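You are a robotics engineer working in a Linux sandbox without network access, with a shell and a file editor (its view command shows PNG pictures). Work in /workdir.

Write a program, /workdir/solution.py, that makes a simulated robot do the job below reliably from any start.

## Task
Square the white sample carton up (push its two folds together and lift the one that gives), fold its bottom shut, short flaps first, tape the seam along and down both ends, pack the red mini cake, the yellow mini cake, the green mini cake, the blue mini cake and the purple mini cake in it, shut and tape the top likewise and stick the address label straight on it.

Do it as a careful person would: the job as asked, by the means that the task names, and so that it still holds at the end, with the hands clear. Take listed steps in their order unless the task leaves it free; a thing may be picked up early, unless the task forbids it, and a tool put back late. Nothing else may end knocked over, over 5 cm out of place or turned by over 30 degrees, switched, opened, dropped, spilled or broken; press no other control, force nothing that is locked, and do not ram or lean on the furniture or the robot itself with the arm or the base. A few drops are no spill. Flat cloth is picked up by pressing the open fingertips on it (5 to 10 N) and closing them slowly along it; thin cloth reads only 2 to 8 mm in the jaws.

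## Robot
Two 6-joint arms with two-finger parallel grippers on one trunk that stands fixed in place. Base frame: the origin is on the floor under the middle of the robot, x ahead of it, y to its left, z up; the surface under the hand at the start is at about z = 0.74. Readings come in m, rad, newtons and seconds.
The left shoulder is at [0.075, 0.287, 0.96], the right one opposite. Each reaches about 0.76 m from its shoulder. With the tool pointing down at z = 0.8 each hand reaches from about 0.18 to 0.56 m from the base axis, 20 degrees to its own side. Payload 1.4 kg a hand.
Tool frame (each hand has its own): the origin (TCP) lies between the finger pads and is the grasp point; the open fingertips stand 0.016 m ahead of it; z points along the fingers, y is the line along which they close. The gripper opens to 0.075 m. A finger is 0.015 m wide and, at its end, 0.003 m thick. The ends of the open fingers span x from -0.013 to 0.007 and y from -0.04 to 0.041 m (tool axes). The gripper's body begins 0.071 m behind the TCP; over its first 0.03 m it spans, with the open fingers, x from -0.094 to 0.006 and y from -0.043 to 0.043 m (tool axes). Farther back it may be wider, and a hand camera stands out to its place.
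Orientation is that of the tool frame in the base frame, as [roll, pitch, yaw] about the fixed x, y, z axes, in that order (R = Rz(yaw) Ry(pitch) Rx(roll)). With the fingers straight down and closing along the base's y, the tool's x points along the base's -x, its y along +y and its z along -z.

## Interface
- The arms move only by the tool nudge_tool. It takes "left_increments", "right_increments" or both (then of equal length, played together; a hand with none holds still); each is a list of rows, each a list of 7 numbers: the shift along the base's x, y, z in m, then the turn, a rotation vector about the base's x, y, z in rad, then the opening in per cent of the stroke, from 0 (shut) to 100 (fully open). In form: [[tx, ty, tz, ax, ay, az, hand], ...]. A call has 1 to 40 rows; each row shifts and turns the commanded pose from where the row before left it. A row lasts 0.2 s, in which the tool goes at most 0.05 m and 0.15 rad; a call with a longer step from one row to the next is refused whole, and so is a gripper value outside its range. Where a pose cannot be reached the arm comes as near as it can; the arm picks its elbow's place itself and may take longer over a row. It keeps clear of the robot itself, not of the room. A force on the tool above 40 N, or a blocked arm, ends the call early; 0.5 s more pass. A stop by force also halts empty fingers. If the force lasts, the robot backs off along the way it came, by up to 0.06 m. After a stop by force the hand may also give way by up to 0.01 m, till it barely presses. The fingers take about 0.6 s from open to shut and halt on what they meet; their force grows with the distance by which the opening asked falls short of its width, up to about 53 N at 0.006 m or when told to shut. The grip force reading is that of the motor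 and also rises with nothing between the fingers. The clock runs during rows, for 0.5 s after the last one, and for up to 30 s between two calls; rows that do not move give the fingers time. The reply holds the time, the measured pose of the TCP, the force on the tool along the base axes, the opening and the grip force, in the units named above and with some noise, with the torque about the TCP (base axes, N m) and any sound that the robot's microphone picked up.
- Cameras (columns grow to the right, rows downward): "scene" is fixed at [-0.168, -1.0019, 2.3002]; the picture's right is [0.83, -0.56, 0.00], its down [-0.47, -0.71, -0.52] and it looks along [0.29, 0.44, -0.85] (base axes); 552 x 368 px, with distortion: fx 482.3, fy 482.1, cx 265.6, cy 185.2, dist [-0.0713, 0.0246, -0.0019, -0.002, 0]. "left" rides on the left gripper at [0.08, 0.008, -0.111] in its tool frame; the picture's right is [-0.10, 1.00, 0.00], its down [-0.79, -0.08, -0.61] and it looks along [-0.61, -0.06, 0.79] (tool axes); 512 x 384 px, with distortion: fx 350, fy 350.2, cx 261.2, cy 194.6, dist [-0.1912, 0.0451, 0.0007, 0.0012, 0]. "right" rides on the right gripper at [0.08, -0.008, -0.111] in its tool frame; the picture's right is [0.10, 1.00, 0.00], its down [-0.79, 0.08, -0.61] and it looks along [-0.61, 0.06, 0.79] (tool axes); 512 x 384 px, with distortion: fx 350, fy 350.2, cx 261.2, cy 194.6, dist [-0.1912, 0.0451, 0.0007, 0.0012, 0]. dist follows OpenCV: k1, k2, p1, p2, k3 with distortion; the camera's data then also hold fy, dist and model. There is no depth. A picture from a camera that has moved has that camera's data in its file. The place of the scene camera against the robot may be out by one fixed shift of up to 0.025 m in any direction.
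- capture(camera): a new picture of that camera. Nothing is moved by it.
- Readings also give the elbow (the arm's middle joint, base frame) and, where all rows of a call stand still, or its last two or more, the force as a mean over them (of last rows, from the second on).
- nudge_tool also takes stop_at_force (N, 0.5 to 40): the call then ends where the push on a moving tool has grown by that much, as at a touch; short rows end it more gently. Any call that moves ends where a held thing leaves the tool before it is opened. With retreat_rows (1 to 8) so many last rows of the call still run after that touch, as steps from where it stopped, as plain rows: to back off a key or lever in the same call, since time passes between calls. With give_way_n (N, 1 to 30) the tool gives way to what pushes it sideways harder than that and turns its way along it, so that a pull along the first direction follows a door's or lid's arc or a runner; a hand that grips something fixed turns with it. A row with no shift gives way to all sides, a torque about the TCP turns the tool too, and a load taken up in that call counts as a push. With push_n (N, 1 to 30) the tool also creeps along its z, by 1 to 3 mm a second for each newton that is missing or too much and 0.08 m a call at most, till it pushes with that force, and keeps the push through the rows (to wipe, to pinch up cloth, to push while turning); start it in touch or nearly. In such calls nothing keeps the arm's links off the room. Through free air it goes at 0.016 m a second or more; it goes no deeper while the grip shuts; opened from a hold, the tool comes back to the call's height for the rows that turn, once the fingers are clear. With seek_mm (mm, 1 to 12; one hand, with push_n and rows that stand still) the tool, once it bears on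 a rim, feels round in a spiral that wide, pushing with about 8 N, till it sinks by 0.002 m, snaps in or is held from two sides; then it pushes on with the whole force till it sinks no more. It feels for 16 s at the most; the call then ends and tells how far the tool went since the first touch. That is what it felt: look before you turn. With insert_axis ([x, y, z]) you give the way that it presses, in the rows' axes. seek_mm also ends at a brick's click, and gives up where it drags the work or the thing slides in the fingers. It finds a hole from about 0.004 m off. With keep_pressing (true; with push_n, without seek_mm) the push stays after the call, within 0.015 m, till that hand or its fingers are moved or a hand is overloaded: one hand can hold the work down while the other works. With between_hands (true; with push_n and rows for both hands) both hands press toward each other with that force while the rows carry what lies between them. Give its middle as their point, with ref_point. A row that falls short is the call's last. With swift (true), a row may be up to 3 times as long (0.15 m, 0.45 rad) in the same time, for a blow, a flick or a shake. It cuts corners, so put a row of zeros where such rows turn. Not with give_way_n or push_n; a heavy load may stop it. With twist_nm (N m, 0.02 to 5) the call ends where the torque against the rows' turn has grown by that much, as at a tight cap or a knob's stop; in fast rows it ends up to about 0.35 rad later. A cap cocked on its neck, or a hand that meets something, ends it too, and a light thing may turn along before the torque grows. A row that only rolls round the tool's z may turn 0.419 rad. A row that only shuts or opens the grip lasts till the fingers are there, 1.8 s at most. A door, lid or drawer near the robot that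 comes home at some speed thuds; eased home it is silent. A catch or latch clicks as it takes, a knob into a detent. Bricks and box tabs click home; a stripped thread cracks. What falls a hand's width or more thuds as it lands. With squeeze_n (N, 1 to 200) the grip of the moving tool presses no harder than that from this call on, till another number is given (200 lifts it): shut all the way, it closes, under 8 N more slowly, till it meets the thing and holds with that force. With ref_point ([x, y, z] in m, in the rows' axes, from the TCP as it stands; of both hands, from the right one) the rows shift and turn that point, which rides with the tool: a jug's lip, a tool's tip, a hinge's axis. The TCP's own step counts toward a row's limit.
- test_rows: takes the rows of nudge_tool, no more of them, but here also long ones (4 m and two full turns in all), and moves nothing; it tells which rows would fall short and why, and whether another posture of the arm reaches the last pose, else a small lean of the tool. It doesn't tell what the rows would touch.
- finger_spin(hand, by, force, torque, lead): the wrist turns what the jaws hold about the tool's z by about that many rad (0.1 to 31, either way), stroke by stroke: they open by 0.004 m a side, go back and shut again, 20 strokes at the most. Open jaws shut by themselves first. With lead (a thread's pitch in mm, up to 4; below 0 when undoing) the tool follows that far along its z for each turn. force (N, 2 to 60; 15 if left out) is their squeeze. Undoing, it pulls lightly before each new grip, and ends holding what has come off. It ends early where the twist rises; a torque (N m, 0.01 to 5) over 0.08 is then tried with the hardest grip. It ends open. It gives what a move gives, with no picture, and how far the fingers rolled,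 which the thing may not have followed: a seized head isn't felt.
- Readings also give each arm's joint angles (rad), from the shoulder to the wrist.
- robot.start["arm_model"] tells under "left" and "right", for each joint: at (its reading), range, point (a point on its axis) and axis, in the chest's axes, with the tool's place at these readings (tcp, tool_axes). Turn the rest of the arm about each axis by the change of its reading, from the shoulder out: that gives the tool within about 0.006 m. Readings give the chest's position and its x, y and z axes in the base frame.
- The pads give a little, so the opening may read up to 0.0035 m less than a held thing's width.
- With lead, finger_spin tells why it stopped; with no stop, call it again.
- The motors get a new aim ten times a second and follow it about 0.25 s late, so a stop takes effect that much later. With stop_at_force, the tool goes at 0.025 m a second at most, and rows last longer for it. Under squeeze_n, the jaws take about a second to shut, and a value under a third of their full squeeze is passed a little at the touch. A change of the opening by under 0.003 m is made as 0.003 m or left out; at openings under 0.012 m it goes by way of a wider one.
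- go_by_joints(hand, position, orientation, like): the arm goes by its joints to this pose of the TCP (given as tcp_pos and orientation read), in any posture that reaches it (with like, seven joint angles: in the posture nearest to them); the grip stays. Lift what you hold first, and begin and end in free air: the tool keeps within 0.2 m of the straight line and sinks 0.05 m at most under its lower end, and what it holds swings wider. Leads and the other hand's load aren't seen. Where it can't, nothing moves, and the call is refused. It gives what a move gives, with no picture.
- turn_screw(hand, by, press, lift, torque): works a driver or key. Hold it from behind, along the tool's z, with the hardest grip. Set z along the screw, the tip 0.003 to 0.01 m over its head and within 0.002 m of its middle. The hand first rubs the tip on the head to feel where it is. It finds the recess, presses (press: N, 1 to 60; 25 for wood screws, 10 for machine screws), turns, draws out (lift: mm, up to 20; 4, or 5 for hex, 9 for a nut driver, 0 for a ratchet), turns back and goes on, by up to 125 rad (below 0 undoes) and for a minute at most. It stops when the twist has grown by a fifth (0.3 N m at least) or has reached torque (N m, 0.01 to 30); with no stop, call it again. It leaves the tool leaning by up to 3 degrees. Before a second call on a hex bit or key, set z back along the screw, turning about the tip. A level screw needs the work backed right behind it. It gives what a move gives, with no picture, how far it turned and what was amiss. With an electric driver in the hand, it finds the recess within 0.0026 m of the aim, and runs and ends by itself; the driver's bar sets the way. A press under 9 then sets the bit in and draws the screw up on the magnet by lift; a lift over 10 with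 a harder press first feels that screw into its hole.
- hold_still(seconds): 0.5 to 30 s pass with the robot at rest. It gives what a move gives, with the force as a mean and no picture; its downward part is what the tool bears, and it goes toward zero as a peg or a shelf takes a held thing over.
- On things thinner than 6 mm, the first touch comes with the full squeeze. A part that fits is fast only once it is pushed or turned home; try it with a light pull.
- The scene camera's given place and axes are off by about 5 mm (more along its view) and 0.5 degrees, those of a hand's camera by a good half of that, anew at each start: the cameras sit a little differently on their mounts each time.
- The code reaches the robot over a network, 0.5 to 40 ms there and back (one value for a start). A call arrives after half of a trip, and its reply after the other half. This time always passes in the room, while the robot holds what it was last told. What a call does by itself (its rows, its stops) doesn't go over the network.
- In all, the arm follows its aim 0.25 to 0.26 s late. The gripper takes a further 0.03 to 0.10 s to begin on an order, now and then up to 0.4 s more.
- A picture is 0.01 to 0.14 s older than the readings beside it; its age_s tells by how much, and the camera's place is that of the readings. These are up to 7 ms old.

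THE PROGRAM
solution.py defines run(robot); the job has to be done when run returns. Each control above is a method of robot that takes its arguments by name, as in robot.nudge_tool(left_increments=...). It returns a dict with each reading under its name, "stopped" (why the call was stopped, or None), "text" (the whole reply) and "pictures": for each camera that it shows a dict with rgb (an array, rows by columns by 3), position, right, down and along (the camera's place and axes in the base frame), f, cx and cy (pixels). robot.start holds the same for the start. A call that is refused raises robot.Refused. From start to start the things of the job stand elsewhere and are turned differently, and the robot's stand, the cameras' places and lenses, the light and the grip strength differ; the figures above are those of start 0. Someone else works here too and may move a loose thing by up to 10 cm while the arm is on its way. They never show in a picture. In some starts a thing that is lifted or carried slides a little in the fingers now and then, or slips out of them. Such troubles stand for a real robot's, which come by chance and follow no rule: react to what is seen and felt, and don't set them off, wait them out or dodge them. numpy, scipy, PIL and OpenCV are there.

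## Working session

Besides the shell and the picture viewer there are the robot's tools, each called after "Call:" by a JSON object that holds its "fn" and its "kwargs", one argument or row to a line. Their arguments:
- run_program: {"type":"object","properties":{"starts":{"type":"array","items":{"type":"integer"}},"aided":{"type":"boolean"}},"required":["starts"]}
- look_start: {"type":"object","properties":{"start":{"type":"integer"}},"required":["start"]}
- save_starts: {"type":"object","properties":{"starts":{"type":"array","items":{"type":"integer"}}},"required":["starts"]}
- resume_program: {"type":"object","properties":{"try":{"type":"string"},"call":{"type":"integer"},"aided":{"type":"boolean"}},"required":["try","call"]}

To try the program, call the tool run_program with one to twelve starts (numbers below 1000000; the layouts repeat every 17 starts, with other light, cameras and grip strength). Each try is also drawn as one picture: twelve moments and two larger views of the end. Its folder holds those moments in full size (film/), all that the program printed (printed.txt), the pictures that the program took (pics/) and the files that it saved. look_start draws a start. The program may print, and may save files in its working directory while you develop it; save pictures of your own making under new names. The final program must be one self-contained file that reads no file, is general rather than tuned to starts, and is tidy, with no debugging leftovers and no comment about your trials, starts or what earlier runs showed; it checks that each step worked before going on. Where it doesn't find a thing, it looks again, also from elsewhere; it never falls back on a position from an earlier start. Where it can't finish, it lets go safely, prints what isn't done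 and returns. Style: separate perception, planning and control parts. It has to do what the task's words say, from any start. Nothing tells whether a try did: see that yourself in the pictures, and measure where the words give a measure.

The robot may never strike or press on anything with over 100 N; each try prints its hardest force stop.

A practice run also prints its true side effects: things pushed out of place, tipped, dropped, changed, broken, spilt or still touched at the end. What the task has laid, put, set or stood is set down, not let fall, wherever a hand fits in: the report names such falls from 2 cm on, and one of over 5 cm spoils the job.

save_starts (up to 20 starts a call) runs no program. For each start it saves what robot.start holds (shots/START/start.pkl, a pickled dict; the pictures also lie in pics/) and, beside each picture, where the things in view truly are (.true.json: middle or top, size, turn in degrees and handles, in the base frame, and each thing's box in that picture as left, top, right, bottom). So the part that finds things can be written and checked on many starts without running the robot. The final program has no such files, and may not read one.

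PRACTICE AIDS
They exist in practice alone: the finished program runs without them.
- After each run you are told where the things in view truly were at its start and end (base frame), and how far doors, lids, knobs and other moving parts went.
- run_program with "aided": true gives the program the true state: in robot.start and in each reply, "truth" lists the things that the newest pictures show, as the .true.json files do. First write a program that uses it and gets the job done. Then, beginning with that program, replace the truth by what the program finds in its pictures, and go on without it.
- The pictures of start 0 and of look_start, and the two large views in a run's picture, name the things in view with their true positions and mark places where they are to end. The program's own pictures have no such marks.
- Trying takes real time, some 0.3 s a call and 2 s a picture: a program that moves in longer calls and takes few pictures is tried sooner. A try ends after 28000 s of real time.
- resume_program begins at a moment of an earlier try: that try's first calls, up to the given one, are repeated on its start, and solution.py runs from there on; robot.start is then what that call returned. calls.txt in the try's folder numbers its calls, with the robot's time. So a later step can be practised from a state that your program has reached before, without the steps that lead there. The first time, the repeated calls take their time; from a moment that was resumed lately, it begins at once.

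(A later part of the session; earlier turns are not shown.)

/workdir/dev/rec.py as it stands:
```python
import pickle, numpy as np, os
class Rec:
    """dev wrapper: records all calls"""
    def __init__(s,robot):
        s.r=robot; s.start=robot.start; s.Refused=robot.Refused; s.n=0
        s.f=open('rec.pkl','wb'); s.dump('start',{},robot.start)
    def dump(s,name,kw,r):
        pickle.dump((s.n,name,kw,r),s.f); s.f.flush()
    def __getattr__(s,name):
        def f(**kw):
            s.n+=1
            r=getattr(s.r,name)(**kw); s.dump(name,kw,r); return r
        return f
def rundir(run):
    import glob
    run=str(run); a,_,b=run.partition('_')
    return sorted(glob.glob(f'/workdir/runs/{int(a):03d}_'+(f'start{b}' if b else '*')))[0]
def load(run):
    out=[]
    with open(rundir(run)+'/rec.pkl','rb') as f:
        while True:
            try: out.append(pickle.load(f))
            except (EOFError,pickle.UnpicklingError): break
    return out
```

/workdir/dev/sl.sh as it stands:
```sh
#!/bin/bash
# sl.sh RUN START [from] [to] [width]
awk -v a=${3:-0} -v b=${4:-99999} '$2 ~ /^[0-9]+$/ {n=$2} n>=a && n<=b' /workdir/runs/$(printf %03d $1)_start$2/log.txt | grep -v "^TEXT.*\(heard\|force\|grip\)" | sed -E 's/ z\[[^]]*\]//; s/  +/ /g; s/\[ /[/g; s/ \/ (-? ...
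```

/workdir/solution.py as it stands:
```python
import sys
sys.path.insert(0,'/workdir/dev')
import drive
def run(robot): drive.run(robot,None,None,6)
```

Call:
{"fn": "run_program", "kwargs": {
  "starts": [141,151],
  "aided": true
}}

```text
start 141: the program ran to its end; ended at 1368 s after 768 calls; force stops 0; side effects: none; picture: runs/074_start141/film.png
truly, at the start (base frame, m): mini cake middle [0.39, 0.066, 0.76], turned 1.0 degrees; white sample carton inside top [0.507, -0.232, 0.828], turned -110.0 degrees; mini cake middle [0.657, 0.17, 0.76], turned 126.0 degrees; mini cake middle [0.385, -0.093, 0.76], turned -87.0 degrees; mini cake middle [0.557, 0.041, 0.76], turned -45.0 degrees; mini cake middle [0.519, -0.05, 0.76], turned 107.0 degrees; address label middle [0.673, -0.009, 0.815], turned -82.0 degrees; white sample carton left bottom flap middle [0.476, -0.183, 0.749], turned to 0.0 degrees (shut 90.0, open 0.0); white sample carton front bottom flap middle [0.46, -0.215, 0.742], turned to 0.0 degrees (shut 90.0, open 0.0); white sample carton back bottom flap middle [0.403, -0.375, 0.752], turned to 0.0 degrees (shut 90.0, open 0.0); white sample carton right bottom flap middle [0.395, -0.41, 0.745], turned to -0.0 degrees (shut 90.0, open 0.0); white sample carton left wall middle [0.561, -0.214, 0.749], turned to 2.0 degrees (shut 90.0, open 0.0); white sample carton back wall middle [0.492, -0.407, 0.752], turned to 178.0 degrees (shut 90.0, open 0.0); white sample carton right wall middle [0.48, -0.44, 0.745], turned to 2.0 degrees (shut 90.0, open 0.0); white sample carton left top flap middle [0.645, -0.244, 0.749], turned to 0.0 degrees (shut 90.0, open 0.0); white sample carton front top flap middle [0.637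, -0.278, 0.742], turned to 0.0 degrees (shut 90.0, open 0.0)
truly, at the end (base frame, m): white sample carton middle [0.518, -0.169, 0.792], turned -53.0 degrees; address label middle [0.442, -0.21, 0.845], turned -144.0 degrees; white sample carton back top flap middle [0.413, -0.247, 0.843], turned to 90.2 degrees (shut 90.0, open 0.0); white sample carton back wall middle [0.379, -0.273, 0.792], turned to 90.1 degrees (shut 90.0, open 0.0); white sample carton right top flap middle [0.495, -0.284, 0.839], turned to 90.0 degrees (shut 90.0, open 0.0); white sample carton left top flap middle [0.401, -0.158, 0.839], turned to 90.0 degrees (shut 90.0, open 0.0); white sample carton right wall middle [0.521, -0.318, 0.792], turned to 89.9 degrees (shut 90.0, open 0.0); white sample carton front top flap middle [0.483, -0.195, 0.843], turned to 90.2 degrees (shut 90.0, open 0.0)
truly, parts that move: white sample carton left bottom flap turns from 90 (shut) to 0 (open) degrees: 0 at the start, 0 to 103.3 on the way, 89.7 at the end; white sample carton front bottom flap turns from 90 (shut) to 0 (open) degrees: 0 at the start, -53.5 to 90.3 on the way, 90 at the end; white sample carton back bottom flap turns from 90 (shut) to 0 (open) degrees: 0 at the start, -51.6 to 90.3 on the way, 90 at the end; white sample carton right bottom flap turns from 90 (shut) to 0 (open) degrees: -0 at the start, -1.9 to 150.5 on the way, 89.7 at the end; white sample carton left wall turns from 90 (shut) to 0 (open) degrees: 2 at the start, 2 to 135 on the way, 89.9 at the end; white sample carton back wall turns from 90 (shut) to 0 (open) degrees: 178 at the start, 45 to 178 on the way, 90.1 at the end; white sample carton right wall turns from 90 (shut) to 0 (open) degrees: 2 at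 the start, 2 to 135 on the way, 89.9 at the end; white sample carton left top flap turns from 90 (shut) to 0 (open) degrees: 0 at the start, 0 to 100.8 on the way, 90 at the end
reached end

start 151: the program ran to its end; ended at 1261 s after 703 calls; force stops 0; side effects: none; picture: runs/074_start151/film.png
truly, at the start (base frame, m): white sample carton middle [0.312, -0.197, 0.742], turned -97.0 degrees; mini cake middle [0.332, 0.266, 0.76], turned -66.0 degrees; white sample carton inside top [0.268, -0.191, 0.828], turned -97.0 degrees; mini cake middle [0.253, -0.013, 0.76], turned -125.0 degrees; mini cake middle [0.227, 0.13, 0.76], turned 151.0 degrees; mini cake middle [0.362, 0.134, 0.76], turned -94.0 degrees; mini cake middle [0.359, 0.034, 0.76], turned -30.0 degrees; address label middle [0.463, 0.167, 0.815], turned -81.0 degrees; white sample carton left wall middle [0.316, -0.162, 0.749], turned to 2.0 degrees (shut 90.0, open 0.0); white sample carton left top flap middle [0.406, -0.173, 0.749], turned to 0.0 degrees (shut 90.0, open 0.0); white sample carton front top flap middle [0.405, -0.208, 0.742], turned to 0.0 degrees (shut 90.0, open 0.0); white sample carton left bottom flap middle [0.227, -0.151, 0.749], turned to 0.0 degrees (shut 90.0, open 0.0); white sample carton front bottom flap middle [0.219, -0.185, 0.742], turned to 0.0 degrees (shut 90.0, open 0.0); label feeder middle [0.489, 0.171, 0.777], turned -81.0 degrees; white sample carton back wall middle [0.291, -0.365, 0.752], turned to 178.0 degrees (shut 90.0, open 0.0); white sample carton back top flap middle [0.385, -0.377, 0.752], turned to 0.0 degrees (shut 90.0, open 0.0)
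truly, at the end (base frame, m): white sample carton middle [0.52, -0.171, 0.792], turned -53.0 degrees; address label middle [0.436, -0.208, 0.845], turned -144.0 degrees; white sample carton back top flap middle [0.416, -0.25, 0.843], turned to 90.2 degrees (shut 90.0, open 0.0); white sample carton back wall middle [0.381, -0.276, 0.792], turned to 90.2 degrees (shut 90.0, open 0.0); white sample carton right top flap middle [0.498, -0.286, 0.839], turned to 90.0 degrees (shut 90.0, open 0.0); white sample carton left top flap middle [0.403, -0.161, 0.839], turned to 90.0 degrees (shut 90.0, open 0.0); white sample carton right wall middle [0.524, -0.321, 0.792], turned to 89.8 degrees (shut 90.0, open 0.0); white sample carton front top flap middle [0.485, -0.197, 0.843], turned to 90.2 degrees (shut 90.0, open 0.0); label feeder middle [0.489, 0.171, 0.777], turned -81.0 degrees; red tape gun middle [0.523, -0.55, 0.769], turned -3.0 degrees
truly, parts that move: white sample carton left wall turns from 90 (shut) to 0 (open) degrees: 2 at the start, 2 to 135 on the way, 89.8 at the end; white sample carton left top flap turns from 90 (shut) to 0 (open) degrees: 0 at the start, -0.4 to 101.3 on the way, 90 at the end; white sample carton front top flap turns from 90 (shut) to 0 (open) degrees: 0 at the start, -52.5 to 90.3 on the way, 90.2 at the end; white sample carton left bottom flap turns from 90 (shut) to 0 (open) degrees: 0 at the start, 0 to 102.8 on the way, 89.7 at the end; white sample carton front bottom flap turns from 90 (shut) to 0 (open) degrees: 0 at the start, -53.5 to 90.3 on the way, 90 at the end; white sample carton back wall turns from 90 (shut) to 0 (open) degrees: 178 at the start, 45 to 178 on the way, 90.2 at the end; white sample carton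 back top flap turns from 90 (shut) to 0 (open) degrees: 0 at the start, -52.8 to 90.3 on the way, 90.2 at the end; white sample carton right wall turns from 90 (shut) to 0 (open) degrees: 2 at the start, 2 to 135 on the way, 89.8 at the end
reached end
```

```bash
cd /workdir/dev; export OMP_NUM_THREADS=1 OPENBLAS_NUM_THREADS=1; for s in 141 151; do ./sl.sh 74 $s | grep "^TEXT\|^TAPE\|snap\|BEYOND\|MOVED\|stand_up\|lay_down\|label"; done; ./py glean.py 74_141 74_151 | expand -t 10; ./py ltrace.py 74_141 74_151; ./py build.py /workdir/solution.py; wc /workdir/solution.py; cd /workdir; python3 -c "import solution; print(solution.run)"; head -40 solution.py
```

```text
133 stand_up [.419 -.216 .877] -71.5 s13.3 0 2 -4 8 off -31 4 -1.5 ERR 7 -1 -0.7 sh1.7 fl 0 3 -4 2
283rip 284rip 289rip 290rip 291rip 295rip, rip 296rip 297rip 298rip 303rip 306rip 308snap 
BEYOND 2 3 3 5 5 6 6 5 4 3 7 6 7 7 6 7
TAPE 1.01 .048 .048 True
357 lay_down [.582 -.214 .829] -89.8 s0.0 2 0 0 2 off 22 7 3.4
368 stand_up [.417 -.233 .792] -70.0 s1.3 4 -2 0 8 off -33 -13 -0.0 ERR 3 5 0.0 sh1.4 fl 4 -2 -1 3
664rip 665rip 670rip 671rip 672rip 676rip 677rip, rip 678rip 679rip 684rip 685rip 686rip 689snap 
BEYOND 4 4 5 4 5 5 5 6 4 3 5 4 5 5 5 5
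TAPE 1.00 .048 .048 True
711 stick_label [.452 -.22 .792] -53.8 s0.0 90 90 90 90 off 0 0 -0.4 like .74
726 lay_label [.452 -.219 .792] -54.5 s0.0 90 90 90 90 off 0 1 -0.8 like .78
747 stick_label [.45 -.218 .792] -52.6 s0.0 90 90 90 90 off -2 1 1.9 like .82
DONE 747 label t=1339 real=2374 cpu=171
127 stand_up [.414 -.223 .877] -70.0 s4.0 -2 2 -2 10 off -26 -3 -0.0
261rip 262rip 267rip 268rip 269rip 273rip, rip 274rip 275rip 281rip 282rip 283rip 286snap 
BEYOND 0 0 1 4 4 6 4 4 4 2 10 9 10 10 10 10
TAPE 1.01 .048 .048 True
329 lay_down [.444 -.236 .828] -80.3 s-1.3 0 4 2 0 off -48 -25 -12.2
340 stand_up [.415 -.232 .792] -69.2 s-2.7 -4 4 2 6 off -25 -12 0.8 ERR -0 -5 0.3 sh-2.9 fl -4 4 1 0
600rip 601rip 602rip 606rip 607rip 608rip 612rip 613rip, rip 614rip 620rip 622rip 625snap 
BEYOND 1 1 2 4 4 5 4 6 5 3 7 8 8 8 7 8
TAPE 1.01 .048 .048 True
647 stick_label [.446 -.222 .792] -53.0 s-1.3 90 90 90 90 off -1 0 -0.0 like .73
662 lay_label [.445 -.219 .792] -53.0 s-1.3 90 90 90 90 off -1 3 -0.0 like .75
682 stick_label [.451 -.225 .792] -53.0 s-1.3 90 90 90 90 off 6 -6 0.0 like .84
DONE 682 label t=1233 real=2163 cpu=165
74_141    280       -4/-1/3*  -5/-1/5*  -8/0/6*   -1/0/6*   -3/0/7*   -3/0/8*   0/-0/8*   1/0/6*    -4/-0/0*  -2/-1/1   2/-1/0*
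74_141    661       3/-1/5*   4/-1/3*   -1/0/6*   3/-0/5*   1/-0/6*   0/-0/7*   2/-0/8*   2/-0/6*   -3/-0/-1* 1/0/0*    1/-0/-1
74_151    258       -3/-1/2*  -3/-1/2*  -4/-0/6*  -1/-0/6*  -3/-0/6*  -2/-0/7*  0/0/7*    2/-1/6*   -6/-1/-1* -1/-0/0*  -1/-1/0
74_151    597       0/-0/2*   0/-0/1*   -2/0/5*   3/0/6*    -1/0/5*   2/-0/6*   5/0/8*    5/-0/6*   0/-1/0*   2/-1/1    6/-1/-1
74_141 357 1/0/71(-0.12 -0.11 -0.99) 1/0/67(-0.12 -0.09 -0.99) 11/0/68(-0.08 -0.31 -0.95) 24/0/66(-0.14 -0.62 -0.77) 34/0/68(-0.09 -0.75 -0.65) 45/0/67(-0.05 -0.87 -0.50)
74_151 329 0/0/66(-0.11 0.14 -0.98) 0/0/64(-0.11 0.13 -0.98) 0/0/59(-0.11 0.11 -0.99) 10/5/60(-0.07 0.31 -0.95) 24/4/60(-0.01 0.53 -0.85) 35/4/60(0.04 0.67 -0.74)
unused: []
twice: set() lines 2797 longest 156
  2797  17725 145304 /workdir/solution.py
<function run at 0x7f3eb27e5ee0>
"""Square a flat carton up, tape its bottom, pack five mini cakes in it, tape its top and stick the address label on it.

The hands' cameras first look over the table. These views calibrate the arms and show where the things lie. From then on every
step is planned for the state that was last seen, carried out, and checked by a new look; after a trouble it is taken up again.
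"""
import contextlib
import copy
import functools
import itertools
import re

import cv2
import numpy as np
from scipy.sparse import coo_matrix
from scipy.sparse.csgraph import connected_components
from scipy.spatial.transform import Rotation

# =====================================================================================
# Geometry and arm kinematics
# =====================================================================================
PI = np.pi
DEG = PI / 180
EX, EY, EZ = np.eye(3)
TABLE_Z = 0.74
SIDE = {"left": 1, "right": -1}
OTHER = {"left": "right", "right": "left"}


class Failure(Exception):
    """A step did not work."""


def vec(*values):
    return np.array(values, float)


def norm(v):
    return float(np.linalg.norm(v))
```

Call:
{"fn": "run_program", "kwargs": {
  "starts": [142,145]
}}

```text
start 142: the program ran to its end; ended at 1441 s after 806 calls; force stops 1, the hardest at 94 N; side effects: none; picture: runs/075_start142/film.png
truly, at the start (base frame, m): white sample carton middle [0.376, -0.136, 0.742], turned -96.0 degrees; mini cake middle [0.357, 0.289, 0.76], turned 117.0 degrees; white sample carton inside top [0.332, -0.131, 0.828], turned -96.0 degrees; mini cake middle [0.503, 0.012, 0.76], turned -90.0 degrees; mini cake middle [0.316, 0.186, 0.76], turned 63.0 degrees; mini cake middle [0.276, 0.281, 0.76], turned 81.0 degrees; mini cake middle [0.423, 0.139, 0.76], turned 176.0 degrees; address label middle [0.537, 0.115, 0.815], turned -96.0 degrees; white sample carton right bottom flap middle [0.267, -0.331, 0.745], turned to -0.0 degrees (shut 90.0, open 0.0); white sample carton back bottom flap middle [0.266, -0.295, 0.752], turned to 0.0 degrees (shut 90.0, open 0.0); white sample carton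 back wall middle [0.36, -0.305, 0.752], turned to 178.0 degrees (shut 90.0, open 0.0); red tape gun middle [0.363, -0.562, 0.769], turned 4.0 degrees; white sample carton back top flap middle [0.453, -0.314, 0.752], turned to 0.0 degrees (shut 90.0, open 0.0); label feeder middle [0.563, 0.112, 0.777], turned -96.0 degrees; white sample carton front bottom flap middle [0.283, -0.126, 0.742], turned to 0.0 degrees (shut 90.0, open 0.0); white sample carton left bottom flap middle [0.29, -0.092, 0.749], turned to 0.0 degrees (shut 90.0, open 0.0)
truly, at the end (base frame, m): white sample carton middle [0.512, -0.171, 0.792], turned -54.0 degrees; address label middle [0.426, -0.21, 0.845], turned -144.0 degrees; white sample carton back top flap middle [0.407, -0.249, 0.843], turned to 90.2 degrees (shut 90.0, open 0.0); red tape gun middle [0.364, -0.563, 0.769], turned 4.0 degrees; white sample carton back wall middle [0.372, -0.275, 0.792], turned to 90.5 degrees (shut 90.0, open 0.0); white sample carton right top flap middle [0.488, -0.287, 0.839], turned to 90.0 degrees (shut 90.0, open 0.0); white sample carton left top flap middle [0.396, -0.159, 0.839], turned to 90.0 degrees (shut 90.0, open 0.0); white sample carton right wall middle [0.514, -0.322, 0.792], turned to 89.5 degrees (shut 90.0, open 0.0); white sample carton front top flap middle [0.477, -0.197, 0.843], turned to 90.2 degrees (shut 90.0, open 0.0)
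truly, parts that move: white sample carton right bottom flap turns from 90 (shut) to 0 (open) degrees: -0 at the start, -1.5 to 151.8 on the way, 89.7 at the end; white sample carton back bottom flap turns from 90 (shut) to 0 (open) degrees: 0 at the start, -43.6 to 90.3 on the way, 90 at the end; white sample carton back wall turns from 90 (shut) to 0 (open) degrees: 178 at the start, 45 to 178 on the way, 90.5 at the end; white sample carton back top flap turns from 90 (shut) to 0 (open) degrees: 0 at the start, -52.7 to 90.3 on the way, 90.2 at the end; white sample carton front bottom flap turns from 90 (shut) to 0 (open) degrees: 0 at the start, -53.6 to 90.3 on the way, 90 at the end; white sample carton left bottom flap turns from 90 (shut) to 0 (open) degrees: 0 at the start, 0 to 102.5 on the way, 89.7 at the end; white sample carton left wall turns from 90 (shut) to 0 (open) degrees: 2 at the start, 2 to 135 on the way, 89.5 at the end; white sample carton left top flap turns from 90 (shut) to 0 (open) degrees: 0 at the start, -1.3 to 102.3 on the way, 90 at the end
Trouble: an arm was stopped: out of reach, approached as far as the arm can: row 3 (row 3: the arm would meet the robot's body; short by 0.012 m and 0.0 rad).
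Trouble: the tape has torn.
The carton is packed, taped and labelled.

start 145: the program ran to its end; ended at 1350 s after 744 calls; force stops 0; side effects: none; picture: runs/075_start145/film.png
truly, at the start (base frame, m): white sample carton middle [0.408, -0.235, 0.742], turned -82.0 degrees; mini cake middle [0.455, 0.237, 0.76], turned 4.0 degrees; white sample carton inside top [0.364, -0.242, 0.828], turned -82.0 degrees; mini cake middle [0.386, 0.041, 0.76], turned -41.0 degrees; mini cake middle [0.357, -0.054, 0.76], turned -102.0 degrees; mini cake middle [0.361, 0.155, 0.76], turned -80.0 degrees; mini cake middle [0.557, -0.014, 0.76], turned 79.0 degrees; address label middle [0.567, 0.132, 0.815], turned -62.0 degrees; white sample carton left bottom flap middle [0.315, -0.213, 0.749], turned to 0.0 degrees (shut 90.0, open 0.0); white sample carton left wall middle [0.404, -0.201, 0.749], turned to 2.0 degrees (shut 90.0, open 0.0); white sample carton front bottom flap middle [0.315, -0.248, 0.742], turned to 0.0 degrees (shut 90.0, open 0.0); white sample carton left top flap middle [0.493, -0.188, 0.749], turned to 0.0 degrees (shut 90.0, open 0.0); white sample carton front top flap middle [0.501, -0.222, 0.742], turned to 0.0 degrees (shut 90.0, open 0.0); white sample carton back bottom flap middle [0.339, -0.417, 0.752], turned to 0.0 degrees (shut 90.0, open 0.0); white sample carton back wall middle [0.432, -0.404, 0.752], turned to 178.0 degrees (shut 90.0, open 0.0); white sample carton right bottom flap middle [0.348, -0.451, 0.745], turned to -0.0 degrees (shut 90.0, open 0.0)
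truly, at the end (base frame, m): white sample carton middle [0.528, -0.171, 0.792], turned -53.0 degrees; address label middle [0.447, -0.205, 0.845], turned -143.0 degrees; white sample carton back top flap middle [0.423, -0.249, 0.843], turned to 90.2 degrees (shut 90.0, open 0.0); white sample carton back wall middle [0.389, -0.275, 0.792], turned to 90.3 degrees (shut 90.0, open 0.0); white sample carton right top flap middle [0.505, -0.286, 0.839], turned to 90.0 degrees (shut 90.0, open 0.0); white sample carton left top flap middle [0.411, -0.16, 0.839], turned to 90.0 degrees (shut 90.0, open 0.0); white sample carton right wall middle [0.531, -0.321, 0.792], turned to 89.7 degrees (shut 90.0, open 0.0); white sample carton front top flap middle [0.493, -0.197, 0.843], turned to 90.2 degrees (shut 90.0, open 0.0)
truly, parts that move: white sample carton left bottom flap turns from 90 (shut) to 0 (open) degrees: 0 at the start, 0 to 102.2 on the way, 89.7 at the end; white sample carton left wall turns from 90 (shut) to 0 (open) degrees: 2 at the start, 2 to 135 on the way, 89.7 at the end; white sample carton front bottom flap turns from 90 (shut) to 0 (open) degrees: 0 at the start, -53 to 90.3 on the way, 90 at the end; white sample carton left top flap turns from 90 (shut) to 0 (open) degrees: 0 at the start, -1.6 to 101.8 on the way, 90 at the end; white sample carton front top flap turns from 90 (shut) to 0 (open) degrees: 0 at the start, -52.6 to 90.3 on the way, 90.2 at the end; white sample carton back bottom flap turns from 90 (shut) to 0 (open) degrees: 0 at the start, -43 to 90.3 on the way, 90 at the end; white sample carton back wall turns from 90 (shut) to 0 (open) degrees: 178 at the start, 45 to 178 on the way, 90.3 at the end; white sample carton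 right bottom flap turns from 90 (shut) to 0 (open) degrees: -0 at the start, -0 to 148.1 on the way, 89.7 at the end
Trouble: the fingertip has slipped off the fold.
The carton is packed, taped and labelled.
```

```bash
cd /workdir/runs/075_start142; cp /workdir/solution.py /workdir/tmp/final_075.py; ls; cat printed.txt; head -5 calls.txt | cut -c1-300; grep -n -i "stop\|force\|reach" calls.txt | cut -c1-300 | head -20; ls pics | wc -l
```

```text
calls.txt
film
film.png
pics
printed.txt
solution.py
Trouble: an arm was stopped: out of reach, approached as far as the arm can: row 3 (row 3: the arm would meet the robot's body; short by 0.012 m and 0.0 rad).
Trouble: the tape has torn.
The carton is packed, taped and labelled.
1 2.0 s nudge_tool
2 3.3 s go_by_joints
3 4.3 s hold_still
4 4.3 s capture
5 5.8 s go_by_joints
228
```

View /workdir/runs/075_start142/film.png

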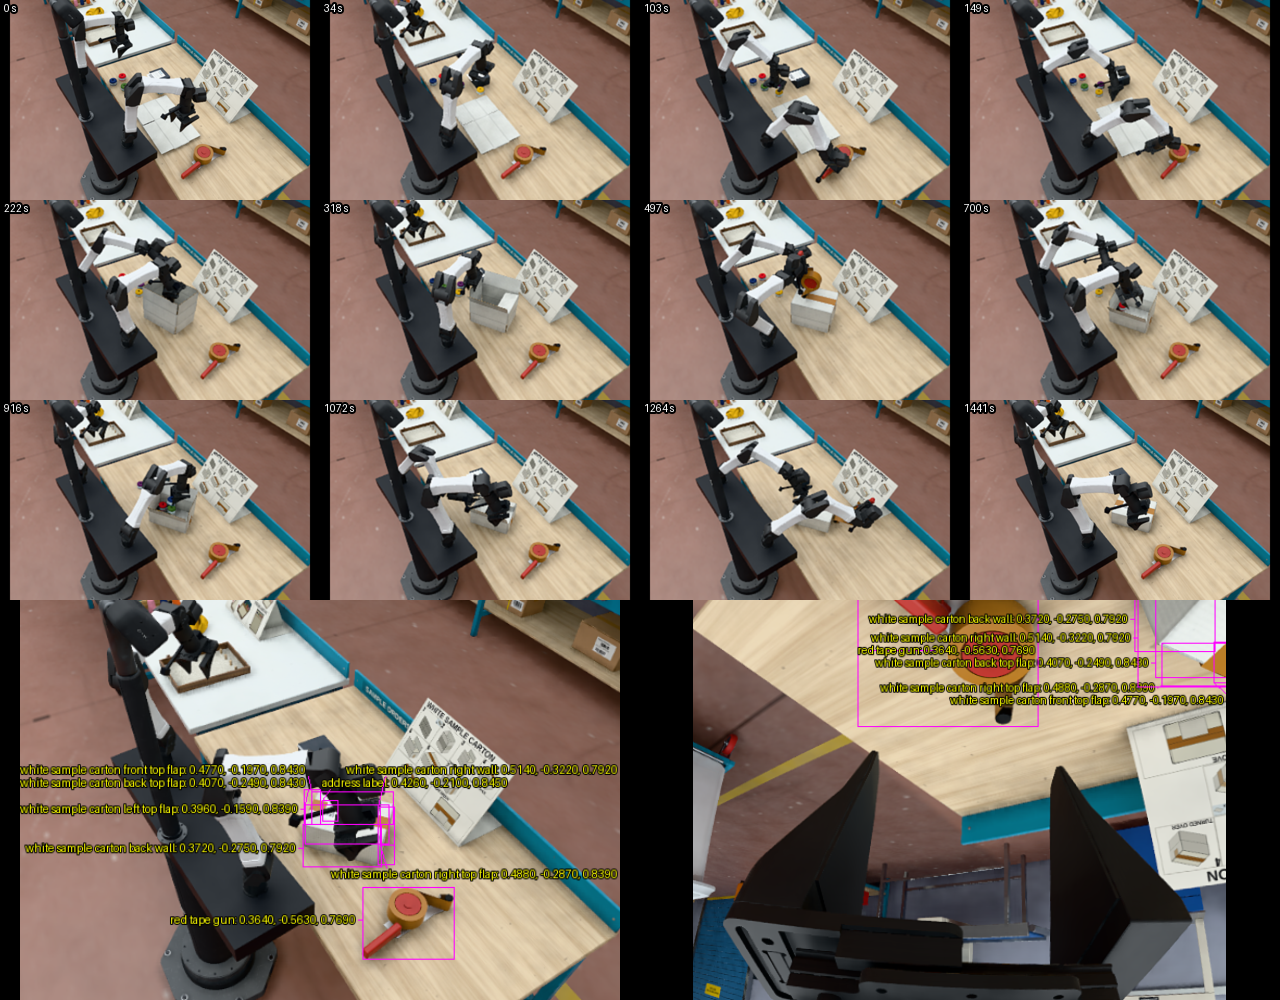

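```bash
cd /workdir; ls runs/075_start142; cat runs/075_start142/printed.txt | head -50; wc -l runs/075_start142/calls.txt; head -5 runs/075_start142/calls.txt; cat dev/go.sh
```

```text
calls.txt
film
film.png
pics
printed.txt
solution.py
Trouble: an arm was stopped: out of reach, approached as far as the arm can: row 3 (row 3: the arm would meet the robot's body; short by 0.012 m and 0.0 rad).
Trouble: the tape has torn.
The carton is packed, taped and labelled.
806 runs/075_start142/calls.txt
1 2.0 s nudge_tool
2 3.3 s go_by_joints
3 4.3 s hold_still
4 4.3 s capture
5 5.8 s go_by_joints
#!/bin/bash
# go.sh [checkpoint-glob] [until]: write the dev stub
ck=None; [ -n "$1" ] && [ "$1" != - ] && ck="'$(ls /workdir/runs/$1 | tail -1)'"
un=None; [ -n "$2" ] && un="'$2'"
printf "import sys\nsys.path.insert(0,'/workdir/dev')\nimport drive\ndef run(robot): drive.run(robot,$ck,$un,${3:-5})\n" > /workdir/solution.py; tail -1 /workdir/solution.py
```

```bash
cd /workdir/dev; cat control.py mover.py
```

```text
from views import *


# =====================================================================================
# Control: moving the arms
# =====================================================================================
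STROKE = 0.075
TIP = vec(0, 0, 0.016)
STIFFNESS = vec(80, 80, 80, 10, 10, 10)
LEANS = np.array([expm(unit(axis) * angle * DEG) for angle in (3, 6, 10, 15, 22) for axis in itertools.product((0, -1, 1), repeat=3) if any(axis)])


class Step:
    """A true pose of the tool, the force that it is to exert there at one of its points, and its opening."""

    def __init__(self, T, force=(0, 0, 0), at=TIP, opening=None, torque=(0, 0, 0)):
        self.T, self.at, self.opening = T, at, opening
        self.wrench = np.r_[force, cross(T[:3, :3] @ at, force) + torque]

    def shifted(self, shift):
        step = Step(shifted(self.T, shift), at=self.at, opening=self.opening)
        step.wrench = self.wrench
        return step

    def toward(self, other, part):
        step = Step(moved(self.T, difference(self.T, other.T) * part), opening=self.opening + (other.opening - self.opening) * part)
        step.wrench = self.wrench + (other.wrench - self.wrench) * part
        return step


def poses_at(points, attitudes, held=TIP):
    """Poses by (point, attitude) that bring a point of the tool to each of the points."""
    T = np.tile(np.eye(4), (len(points), len(attitudes), 1, 1))
    T[..., :3, :3], T[..., :3, 3] = attitudes, np.asarray(points)[:, None] - attitudes @ held
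    return T


def jacobian(hand, q):
    T, places, axes = chain(hand, q)
    return np.c_[np.cross(axes, T[:3, 3] - places), axes].T


class Arms:
    """Both arms, moved in true coordinates through their calibrated models."""

    def __init__(self, robot):
        self.robot = robot
        self.reading = robot.start
        self.model = {hand: ArmModel(hand) for hand in SIDE}
        self.aim, self.goal, self.bias = {}, {}, {hand: np.zeros(3) for hand in SIDE}
        self.adrift = set()
        for hand in SIDE:
            self.stay(hand, STROKE)

    def stay(self, hand, opening=None):
        """Take the place where the hand has got to as its aim."""
        self.aim[hand] = self.read_pose(hand)
        self.goal[hand] = Step(self.where(hand), opening=self.goal[hand].opening if opening is None else opening)

    def adopt(self, models):
        self.model = models
        for hand in SIDE:
            self.goal[hand].T = models[hand].true_pose(inverse(hand, self.aim[hand]))

    def joints(self, hand):
        return np.delete(np.array(self.reading[hand + "_joint angles"], float), 2)

    def read_pose(self, hand):
        return pose(self.reading[hand + "_tcp_pos"], Rotation.from_euler("xyz", self.reading[hand + "_orientation"]).as_matrix())

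    def where(self, hand):
        """The true pose of the tool."""
        return self.model[hand].true_pose(self.joints(hand))

    def aimed(self, hand):
        return self.goal[hand].T

    def width(self, hand):
        return self.reading[hand + "_grip_width"]

    def look(self, hand):
        return View(self.robot.capture(camera=hand)["pictures"][hand], hand, self.joints(hand), self.model[hand])

    def within_reach(self, hand, T, at=TIP):
        """The pose, or if that is beyond reach, the one least turned about a point of the tool that is not."""
        if self.model[hand].margin(T) > -0.01:
            return T
        poses = poses_at([tf(T, at)], LEANS @ T[:3, :3], at)[0]
        return poses[np.argmax(np.minimum(self.model[hand].margin(poses), 0))]

    def command_joints(self, hand, step):
        q = self.model[hand].joints_for(step.T)
        if min((q - JOINT_LOW).min(), (JOINT_HIGH - q).min()) < -0.12:
            raise Failure("a pose is beyond the reach of the %s arm" % hand)
        mass, centre = self.model[hand].load
        q = q + jacobian(hand, q).T @ (step.wrench + Step(step.T, 9.81 * mass * EZ, centre).wrench) / STIFFNESS
        return np.clip(q, JOINT_LOW + 0.002, JOINT_HIGH - 0.002)

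    def command_for(self, hand, step):
        return forward(hand, self.command_joints(hand, step))

    def commands_for(self, steps):
        """Pairs (commanded pose, step) for each hand, with more of them where a row would be too long."""
        commands = {hand: [(self.aim[hand], None)] for hand in steps}
        for row in zip(*steps.values()):
            changes = [difference(commands[hand][-1][0], self.command_for(hand, step)) for hand, step in zip(steps, row)]
            parts = 1 + int(max(max(norm(d[:3]) / 0.049, norm(d[3:]) / 0.148) for d in changes))
            for hand, step, d in zip(steps, row, changes):
                commands[hand] += [(moved(commands[hand][-1][0], d * (k + 1) / parts), step) for k in range(parts)]
        return {hand: pairs[1:] for hand, pairs in commands.items()}

    def play(self, steps, **options):
        """Send equally long lists of steps, one per hand. Returns why the motion was cut short, or None."""
        commands = self.commands_for(steps)
        for first in range(0, max(map(len, commands.values())), 40):
            arguments = dict(options)
            for hand in steps:
                rows = arguments[hand + "_increments"] = []
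                for T, step in commands[hand][first:first + 40]:
                    rows.append(difference(self.aim[hand], T).tolist() + [100 * min(1, max(0, step.opening / STROKE))])
                    self.aim[hand], self.goal[hand] = T, step
            self.reading = self.robot.nudge_tool(**arguments)
            short = re.search(r"out of reach[^\n]*?row (\d+)[^\n]*", self.reading["text"])
            if self.reading["stopped"] or short:
                self.adrift.update(steps)
                for hand in steps:
                    if self.reading["stopped"]:
                        self.stay(hand)
                    else:
                        self.aim[hand], self.goal[hand] = commands[hand][first + int(short[1]) - 1]
                return self.reading["stopped"] or short[0]
        return None

    def follow(self, paths, speed=0.12, turn=0.5, rest=0, **options):
        """Lead each hand through its poses or steps, all hands in step, at up to speed (m/s) and turn (rad/s)."""
        count = max(map(len, paths.values()))
        paths = {hand: [self.goal[hand]] + [s if isinstance(s, Step) else Step(s) for s in list(path) + [path[-1]] * (count - len(path))]
                 for hand, path in paths.items()}
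        seconds = np.full(count, 1e-6)
        for hand, path in paths.items():
            for k, (a, b) in enumerate(zip(path, path[1:])):
                b.T, b.opening = self.within_reach(hand, b.T, b.at), a.opening if b.opening is None else b.opening
                d, sent = difference(a.T, b.T), difference(self.command_for(hand, a), self.command_for(hand, b))
                seconds[k] = max(seconds[k], norm(d[:3]) / speed, norm(d[3:]) / turn, norm(sent[:3]) / 0.21, norm(sent[3:]) / 0.64,
                                 norm(b.wrench[:3] - a.wrench[:3]) / 15, abs(b.opening - a.opening) / 0.125)
        clock = np.r_[0, np.cumsum(seconds)]
        rows = int(np.ceil(clock[-1] / 0.2))
        places = np.interp(np.r_[np.arange(1, rows + 1) / rows, [1] * rest] * clock[-1], clock, np.arange(count + 1))
        return self.play({hand: [path[k].toward(path[k + 1], place - k) for place in places for k in [min(int(place), count - 1)]]
                          for hand, path in paths.items()}, **options)

    def go(self, hand, *path, **options):
        return self.follow({hand: path}, **options)

    def postures_along(self, hand, postures, count=40):
        """Evenly spaced postures from the present one through the given ones."""
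        postures = [self.model[hand].joints_for(self.aimed(hand))] + list(postures)
        knots = np.r_[0, np.cumsum([np.abs(b - a).max() + 1e-9 for a, b in zip(postures, postures[1:])])]
        return np.array([np.interp(np.linspace(0, knots[-1], count + 1)[1:], knots, joint) for joint in np.transpose(postures)]).T

    def swing(self, routes, opening=None, speed=0.21, turn=0.64):
        """Move by the joints through lists of postures, both hands at once."""
        paths = {}
        for hand, postures in routes.items():
            along, self.bias[hand] = self.postures_along(hand, postures), np.zeros(3)
            start, end = self.goal[hand].opening, (opening or {}).get(hand, self.goal[hand].opening)
            paths[hand] = [Step(self.model[hand].true_pose(q), opening=width) for q, width in zip(along, np.linspace(start, end, len(along)))]
        return self.follow(paths, speed, turn)

    def jump(self, hand, q, goal=None):
        """A quick move through free air to joint readings. After it the commanded pose is known for sure."""
        T = forward(hand, q)
        self.reading = self.robot.go_by_joints(hand=hand, position=T[:3, 3].tolist(), like=np.insert(q, 2, 0).tolist(),
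                                               orientation=Rotation.from_matrix(T[:3, :3]).as_euler("xyz").tolist())
        self.aim[hand], self.goal[hand] = T, goal or Step(self.model[hand].true_pose(q), opening=self.goal[hand].opening)
        if self.reading["stopped"]:
            self.stay(hand)
        else:
            self.adrift.discard(hand)
        return self.reading["stopped"]

    def heard(self, sound):
        return sound in str(self.reading.get("heard"))

    def grip(self, hand, opening, rows=3, **options):
        step = self.goal[hand].toward(self.goal[hand], 0)
        step.opening = opening
        return self.play({hand: [step] * rows}, **options)

    def rest(self, seconds=0.5):
        self.reading = self.robot.hold_still(seconds=seconds)

    def settle(self, targets, tolerance=0.0015, tries=3):
        """Make up for the joints' friction till the tools truly stand at their targets."""
        for _ in range(tries):
            errors = {hand: difference(self.where(hand), T) for hand, T in targets.items()}
            off = {hand: d for hand, d in errors.items() if norm(d[:3]) > tolerance or norm(d[3:]) > 10 * tolerance}
            if not off:
                break
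            self.follow({hand: [moved(self.aimed(hand), 0.8 * d)] for hand, d in off.items()})

    def track(self, legs, free=np.eye(3), gain=0.6, meanwhile=None, sliding=False, **options):
        """Follow legs of steps, one leg a call, and make up along the free directions for where the tools fall short.
        Another hand may take plain steps meanwhile. If sliding, what is between the fingers may leave them."""
        for leg in legs:
            for hand in leg:
                self.bias[hand] = self.bias[hand] @ np.transpose(free) @ free
            paths = {**{hand: [step.shifted(self.bias[hand]) for step in steps] for hand, steps in leg.items()}, **(meanwhile or {})}
            stop = self.follow(paths, **options)
            if sliding and "left the tool" in str(stop):
                stop = self.follow(paths, **options)
            if stop:
                raise Failure("an arm was stopped: %s" % stop)
            for hand, steps in leg.items():
                short = tf(steps[-1].T, steps[-1].at) - tf(self.where(hand), steps[-1].at)
                self.bias[hand] = np.clip(self.bias[hand] + gain * (short @ np.transpose(free)) @ free, -0.03, 0.03)
from search import *


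PARK = {"left": vec(-0.5, -0.3, 1.7, 1.3, 1.57, 0), "right": vec(-0.7, -0.3, 1.7, 1.3, 1.57, 0)}
NOTHING = np.zeros((0, 4))


class Mover(Arms):
    """Arms that find their own way among the known things."""

    def __init__(self, robot):
        super().__init__(robot)
        self.things = {"table": TABLE, "trunk": TRUNK}
        self.held = {hand: NOTHING for hand in SIDE}

    def blocks(self, without=()):
        return [block for name, thing in self.things.items() if name not in without for block in thing.blocks()]

    @contextlib.contextmanager
    def supposing(self, changes):
        """Plan as if the named things were as given; None stands for gone."""
        known = self.things
        self.things = {name: thing for name, thing in {**known, **changes}.items() if thing}
        try:
            yield
        finally:
            self.things = known

    def shape(self, hand, opening=None):
        return np.vstack([hand_balls(hand, self.goal[hand].opening if opening is None else opening), self.held[hand]])

    def posture(self, hand):
        return self.model[hand].joints_for(self.aimed(hand))

    def spheres(self, hand, poses, opening=None):
        return arm_balls(self.model[hand], self.model[hand].rough_joints(np.asarray(poses)), self.shape(hand, opening))

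    def commanded_spheres(self, hand, steps, opening):
        return arm_balls(self.model[hand], [self.command_joints(hand, step) for step in steps], hand_balls(hand, opening))

    def room(self, hand, opening=None, without=(), alone=False):
        other = OTHER[hand]
        return Room(self.model[hand], self.shape(hand, opening), self.blocks(without), None if alone else self.spheres(other, self.aimed(other)))

    def merits(self, hand, poses, opening=None, without=(), touched=(), alone=True, ends=2):
        """How roomy each pose is: the least of joint margin (rad) and clearance (dm).
        The fingers' ends count for nothing, and the hand may come close to the touched blocks."""
        poses = np.asarray(poses)
        postures = self.model[hand].rough_joints(poses.reshape(-1, 4, 4))
        merits = joint_margin(postures)
        reached = merits > -0.05
        if reached.any():
            room = self.room(hand, opening, without, alone)
            room.in_hand = room.in_hand[ends:]
            room_merits = 10 * room.clearance(postures[reached])
            if touched:
                room_merits = np.minimum(room_merits, 0.05 + 20 * gaps(*arm_balls(room.model, postures[reached], room.in_hand), touched))
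            merits[reached] = np.minimum(merits[reached], room_merits)
        return merits.reshape(poses.shape[:-2])

    def way(self, hand, target, opening):
        q = self.model[hand].joints_for(self.within_reach(hand, target)) if np.ndim(target) == 2 else target
        if joint_margin(q) < -0.1:
            raise Failure("a pose is beyond the reach of the %s arm" % hand)
        shunned = self.blocks(set(self.things) - {"carton"})
        return self.room(hand, max(self.goal[hand].opening, opening)).route(self.posture(hand), q, shunned)

    def travel(self, targets, opening=None, **options):
        """Move hands to postures or poses, round whatever is in the way; both at once where they stay well apart."""
        opening = {hand: self.goal[hand].opening if opening is None else opening[hand] if isinstance(opening, dict) else opening for hand in targets}
        waiting = list(targets)
        while waiting:
            routes = {hand: route for hand in waiting for route in [self.way(hand, targets[hand], opening[hand])] if route}
            if not routes:
                stuck = OTHER[waiting[0]]
                if len(waiting) < 2 or norm(self.posture(stuck) - PARK[stuck]) < 0.01:
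                    raise Failure("the %s arm has no free way" % waiting[0])
                self.travel({stuck: PARK[stuck]})
                continue
            if len(routes) == 2:
                a, b = (arm_balls(self.model[hand], self.postures_along(hand, routes[hand]), self.shape(hand, STROKE)) for hand in SIDE)
                if min(gaps_between((a[0][i], a[1]), (b[0][j], b[1])).min() for i, j in (np.s_[5:, :-5], np.s_[:, :], np.s_[:-5, 5:])) < 0.03:
                    del routes["left"]
            stop = self.swing(routes, opening, **options)
            if stop:
                raise Failure("an arm was stopped on its way: %s" % stop)
            waiting = [hand for hand in waiting if hand not in routes]
        for hand in self.adrift & set(targets):
            with contextlib.suppress(self.robot.Refused):
                self.jump(hand, inverse(hand, self.aim[hand]), self.goal[hand])

    def take(self, hand, spheres, mass=0.0, centre=(0, 0, 0)):
        """From now on the hand carries these spheres and this mass, given in the tool frame."""
        self.held[hand], self.model[hand].load = spheres, (mass, np.asarray(centre, float))

    def let_go(self, hand, opening):
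        self.take(hand, NOTHING)
        self.grip(hand, opening)
```

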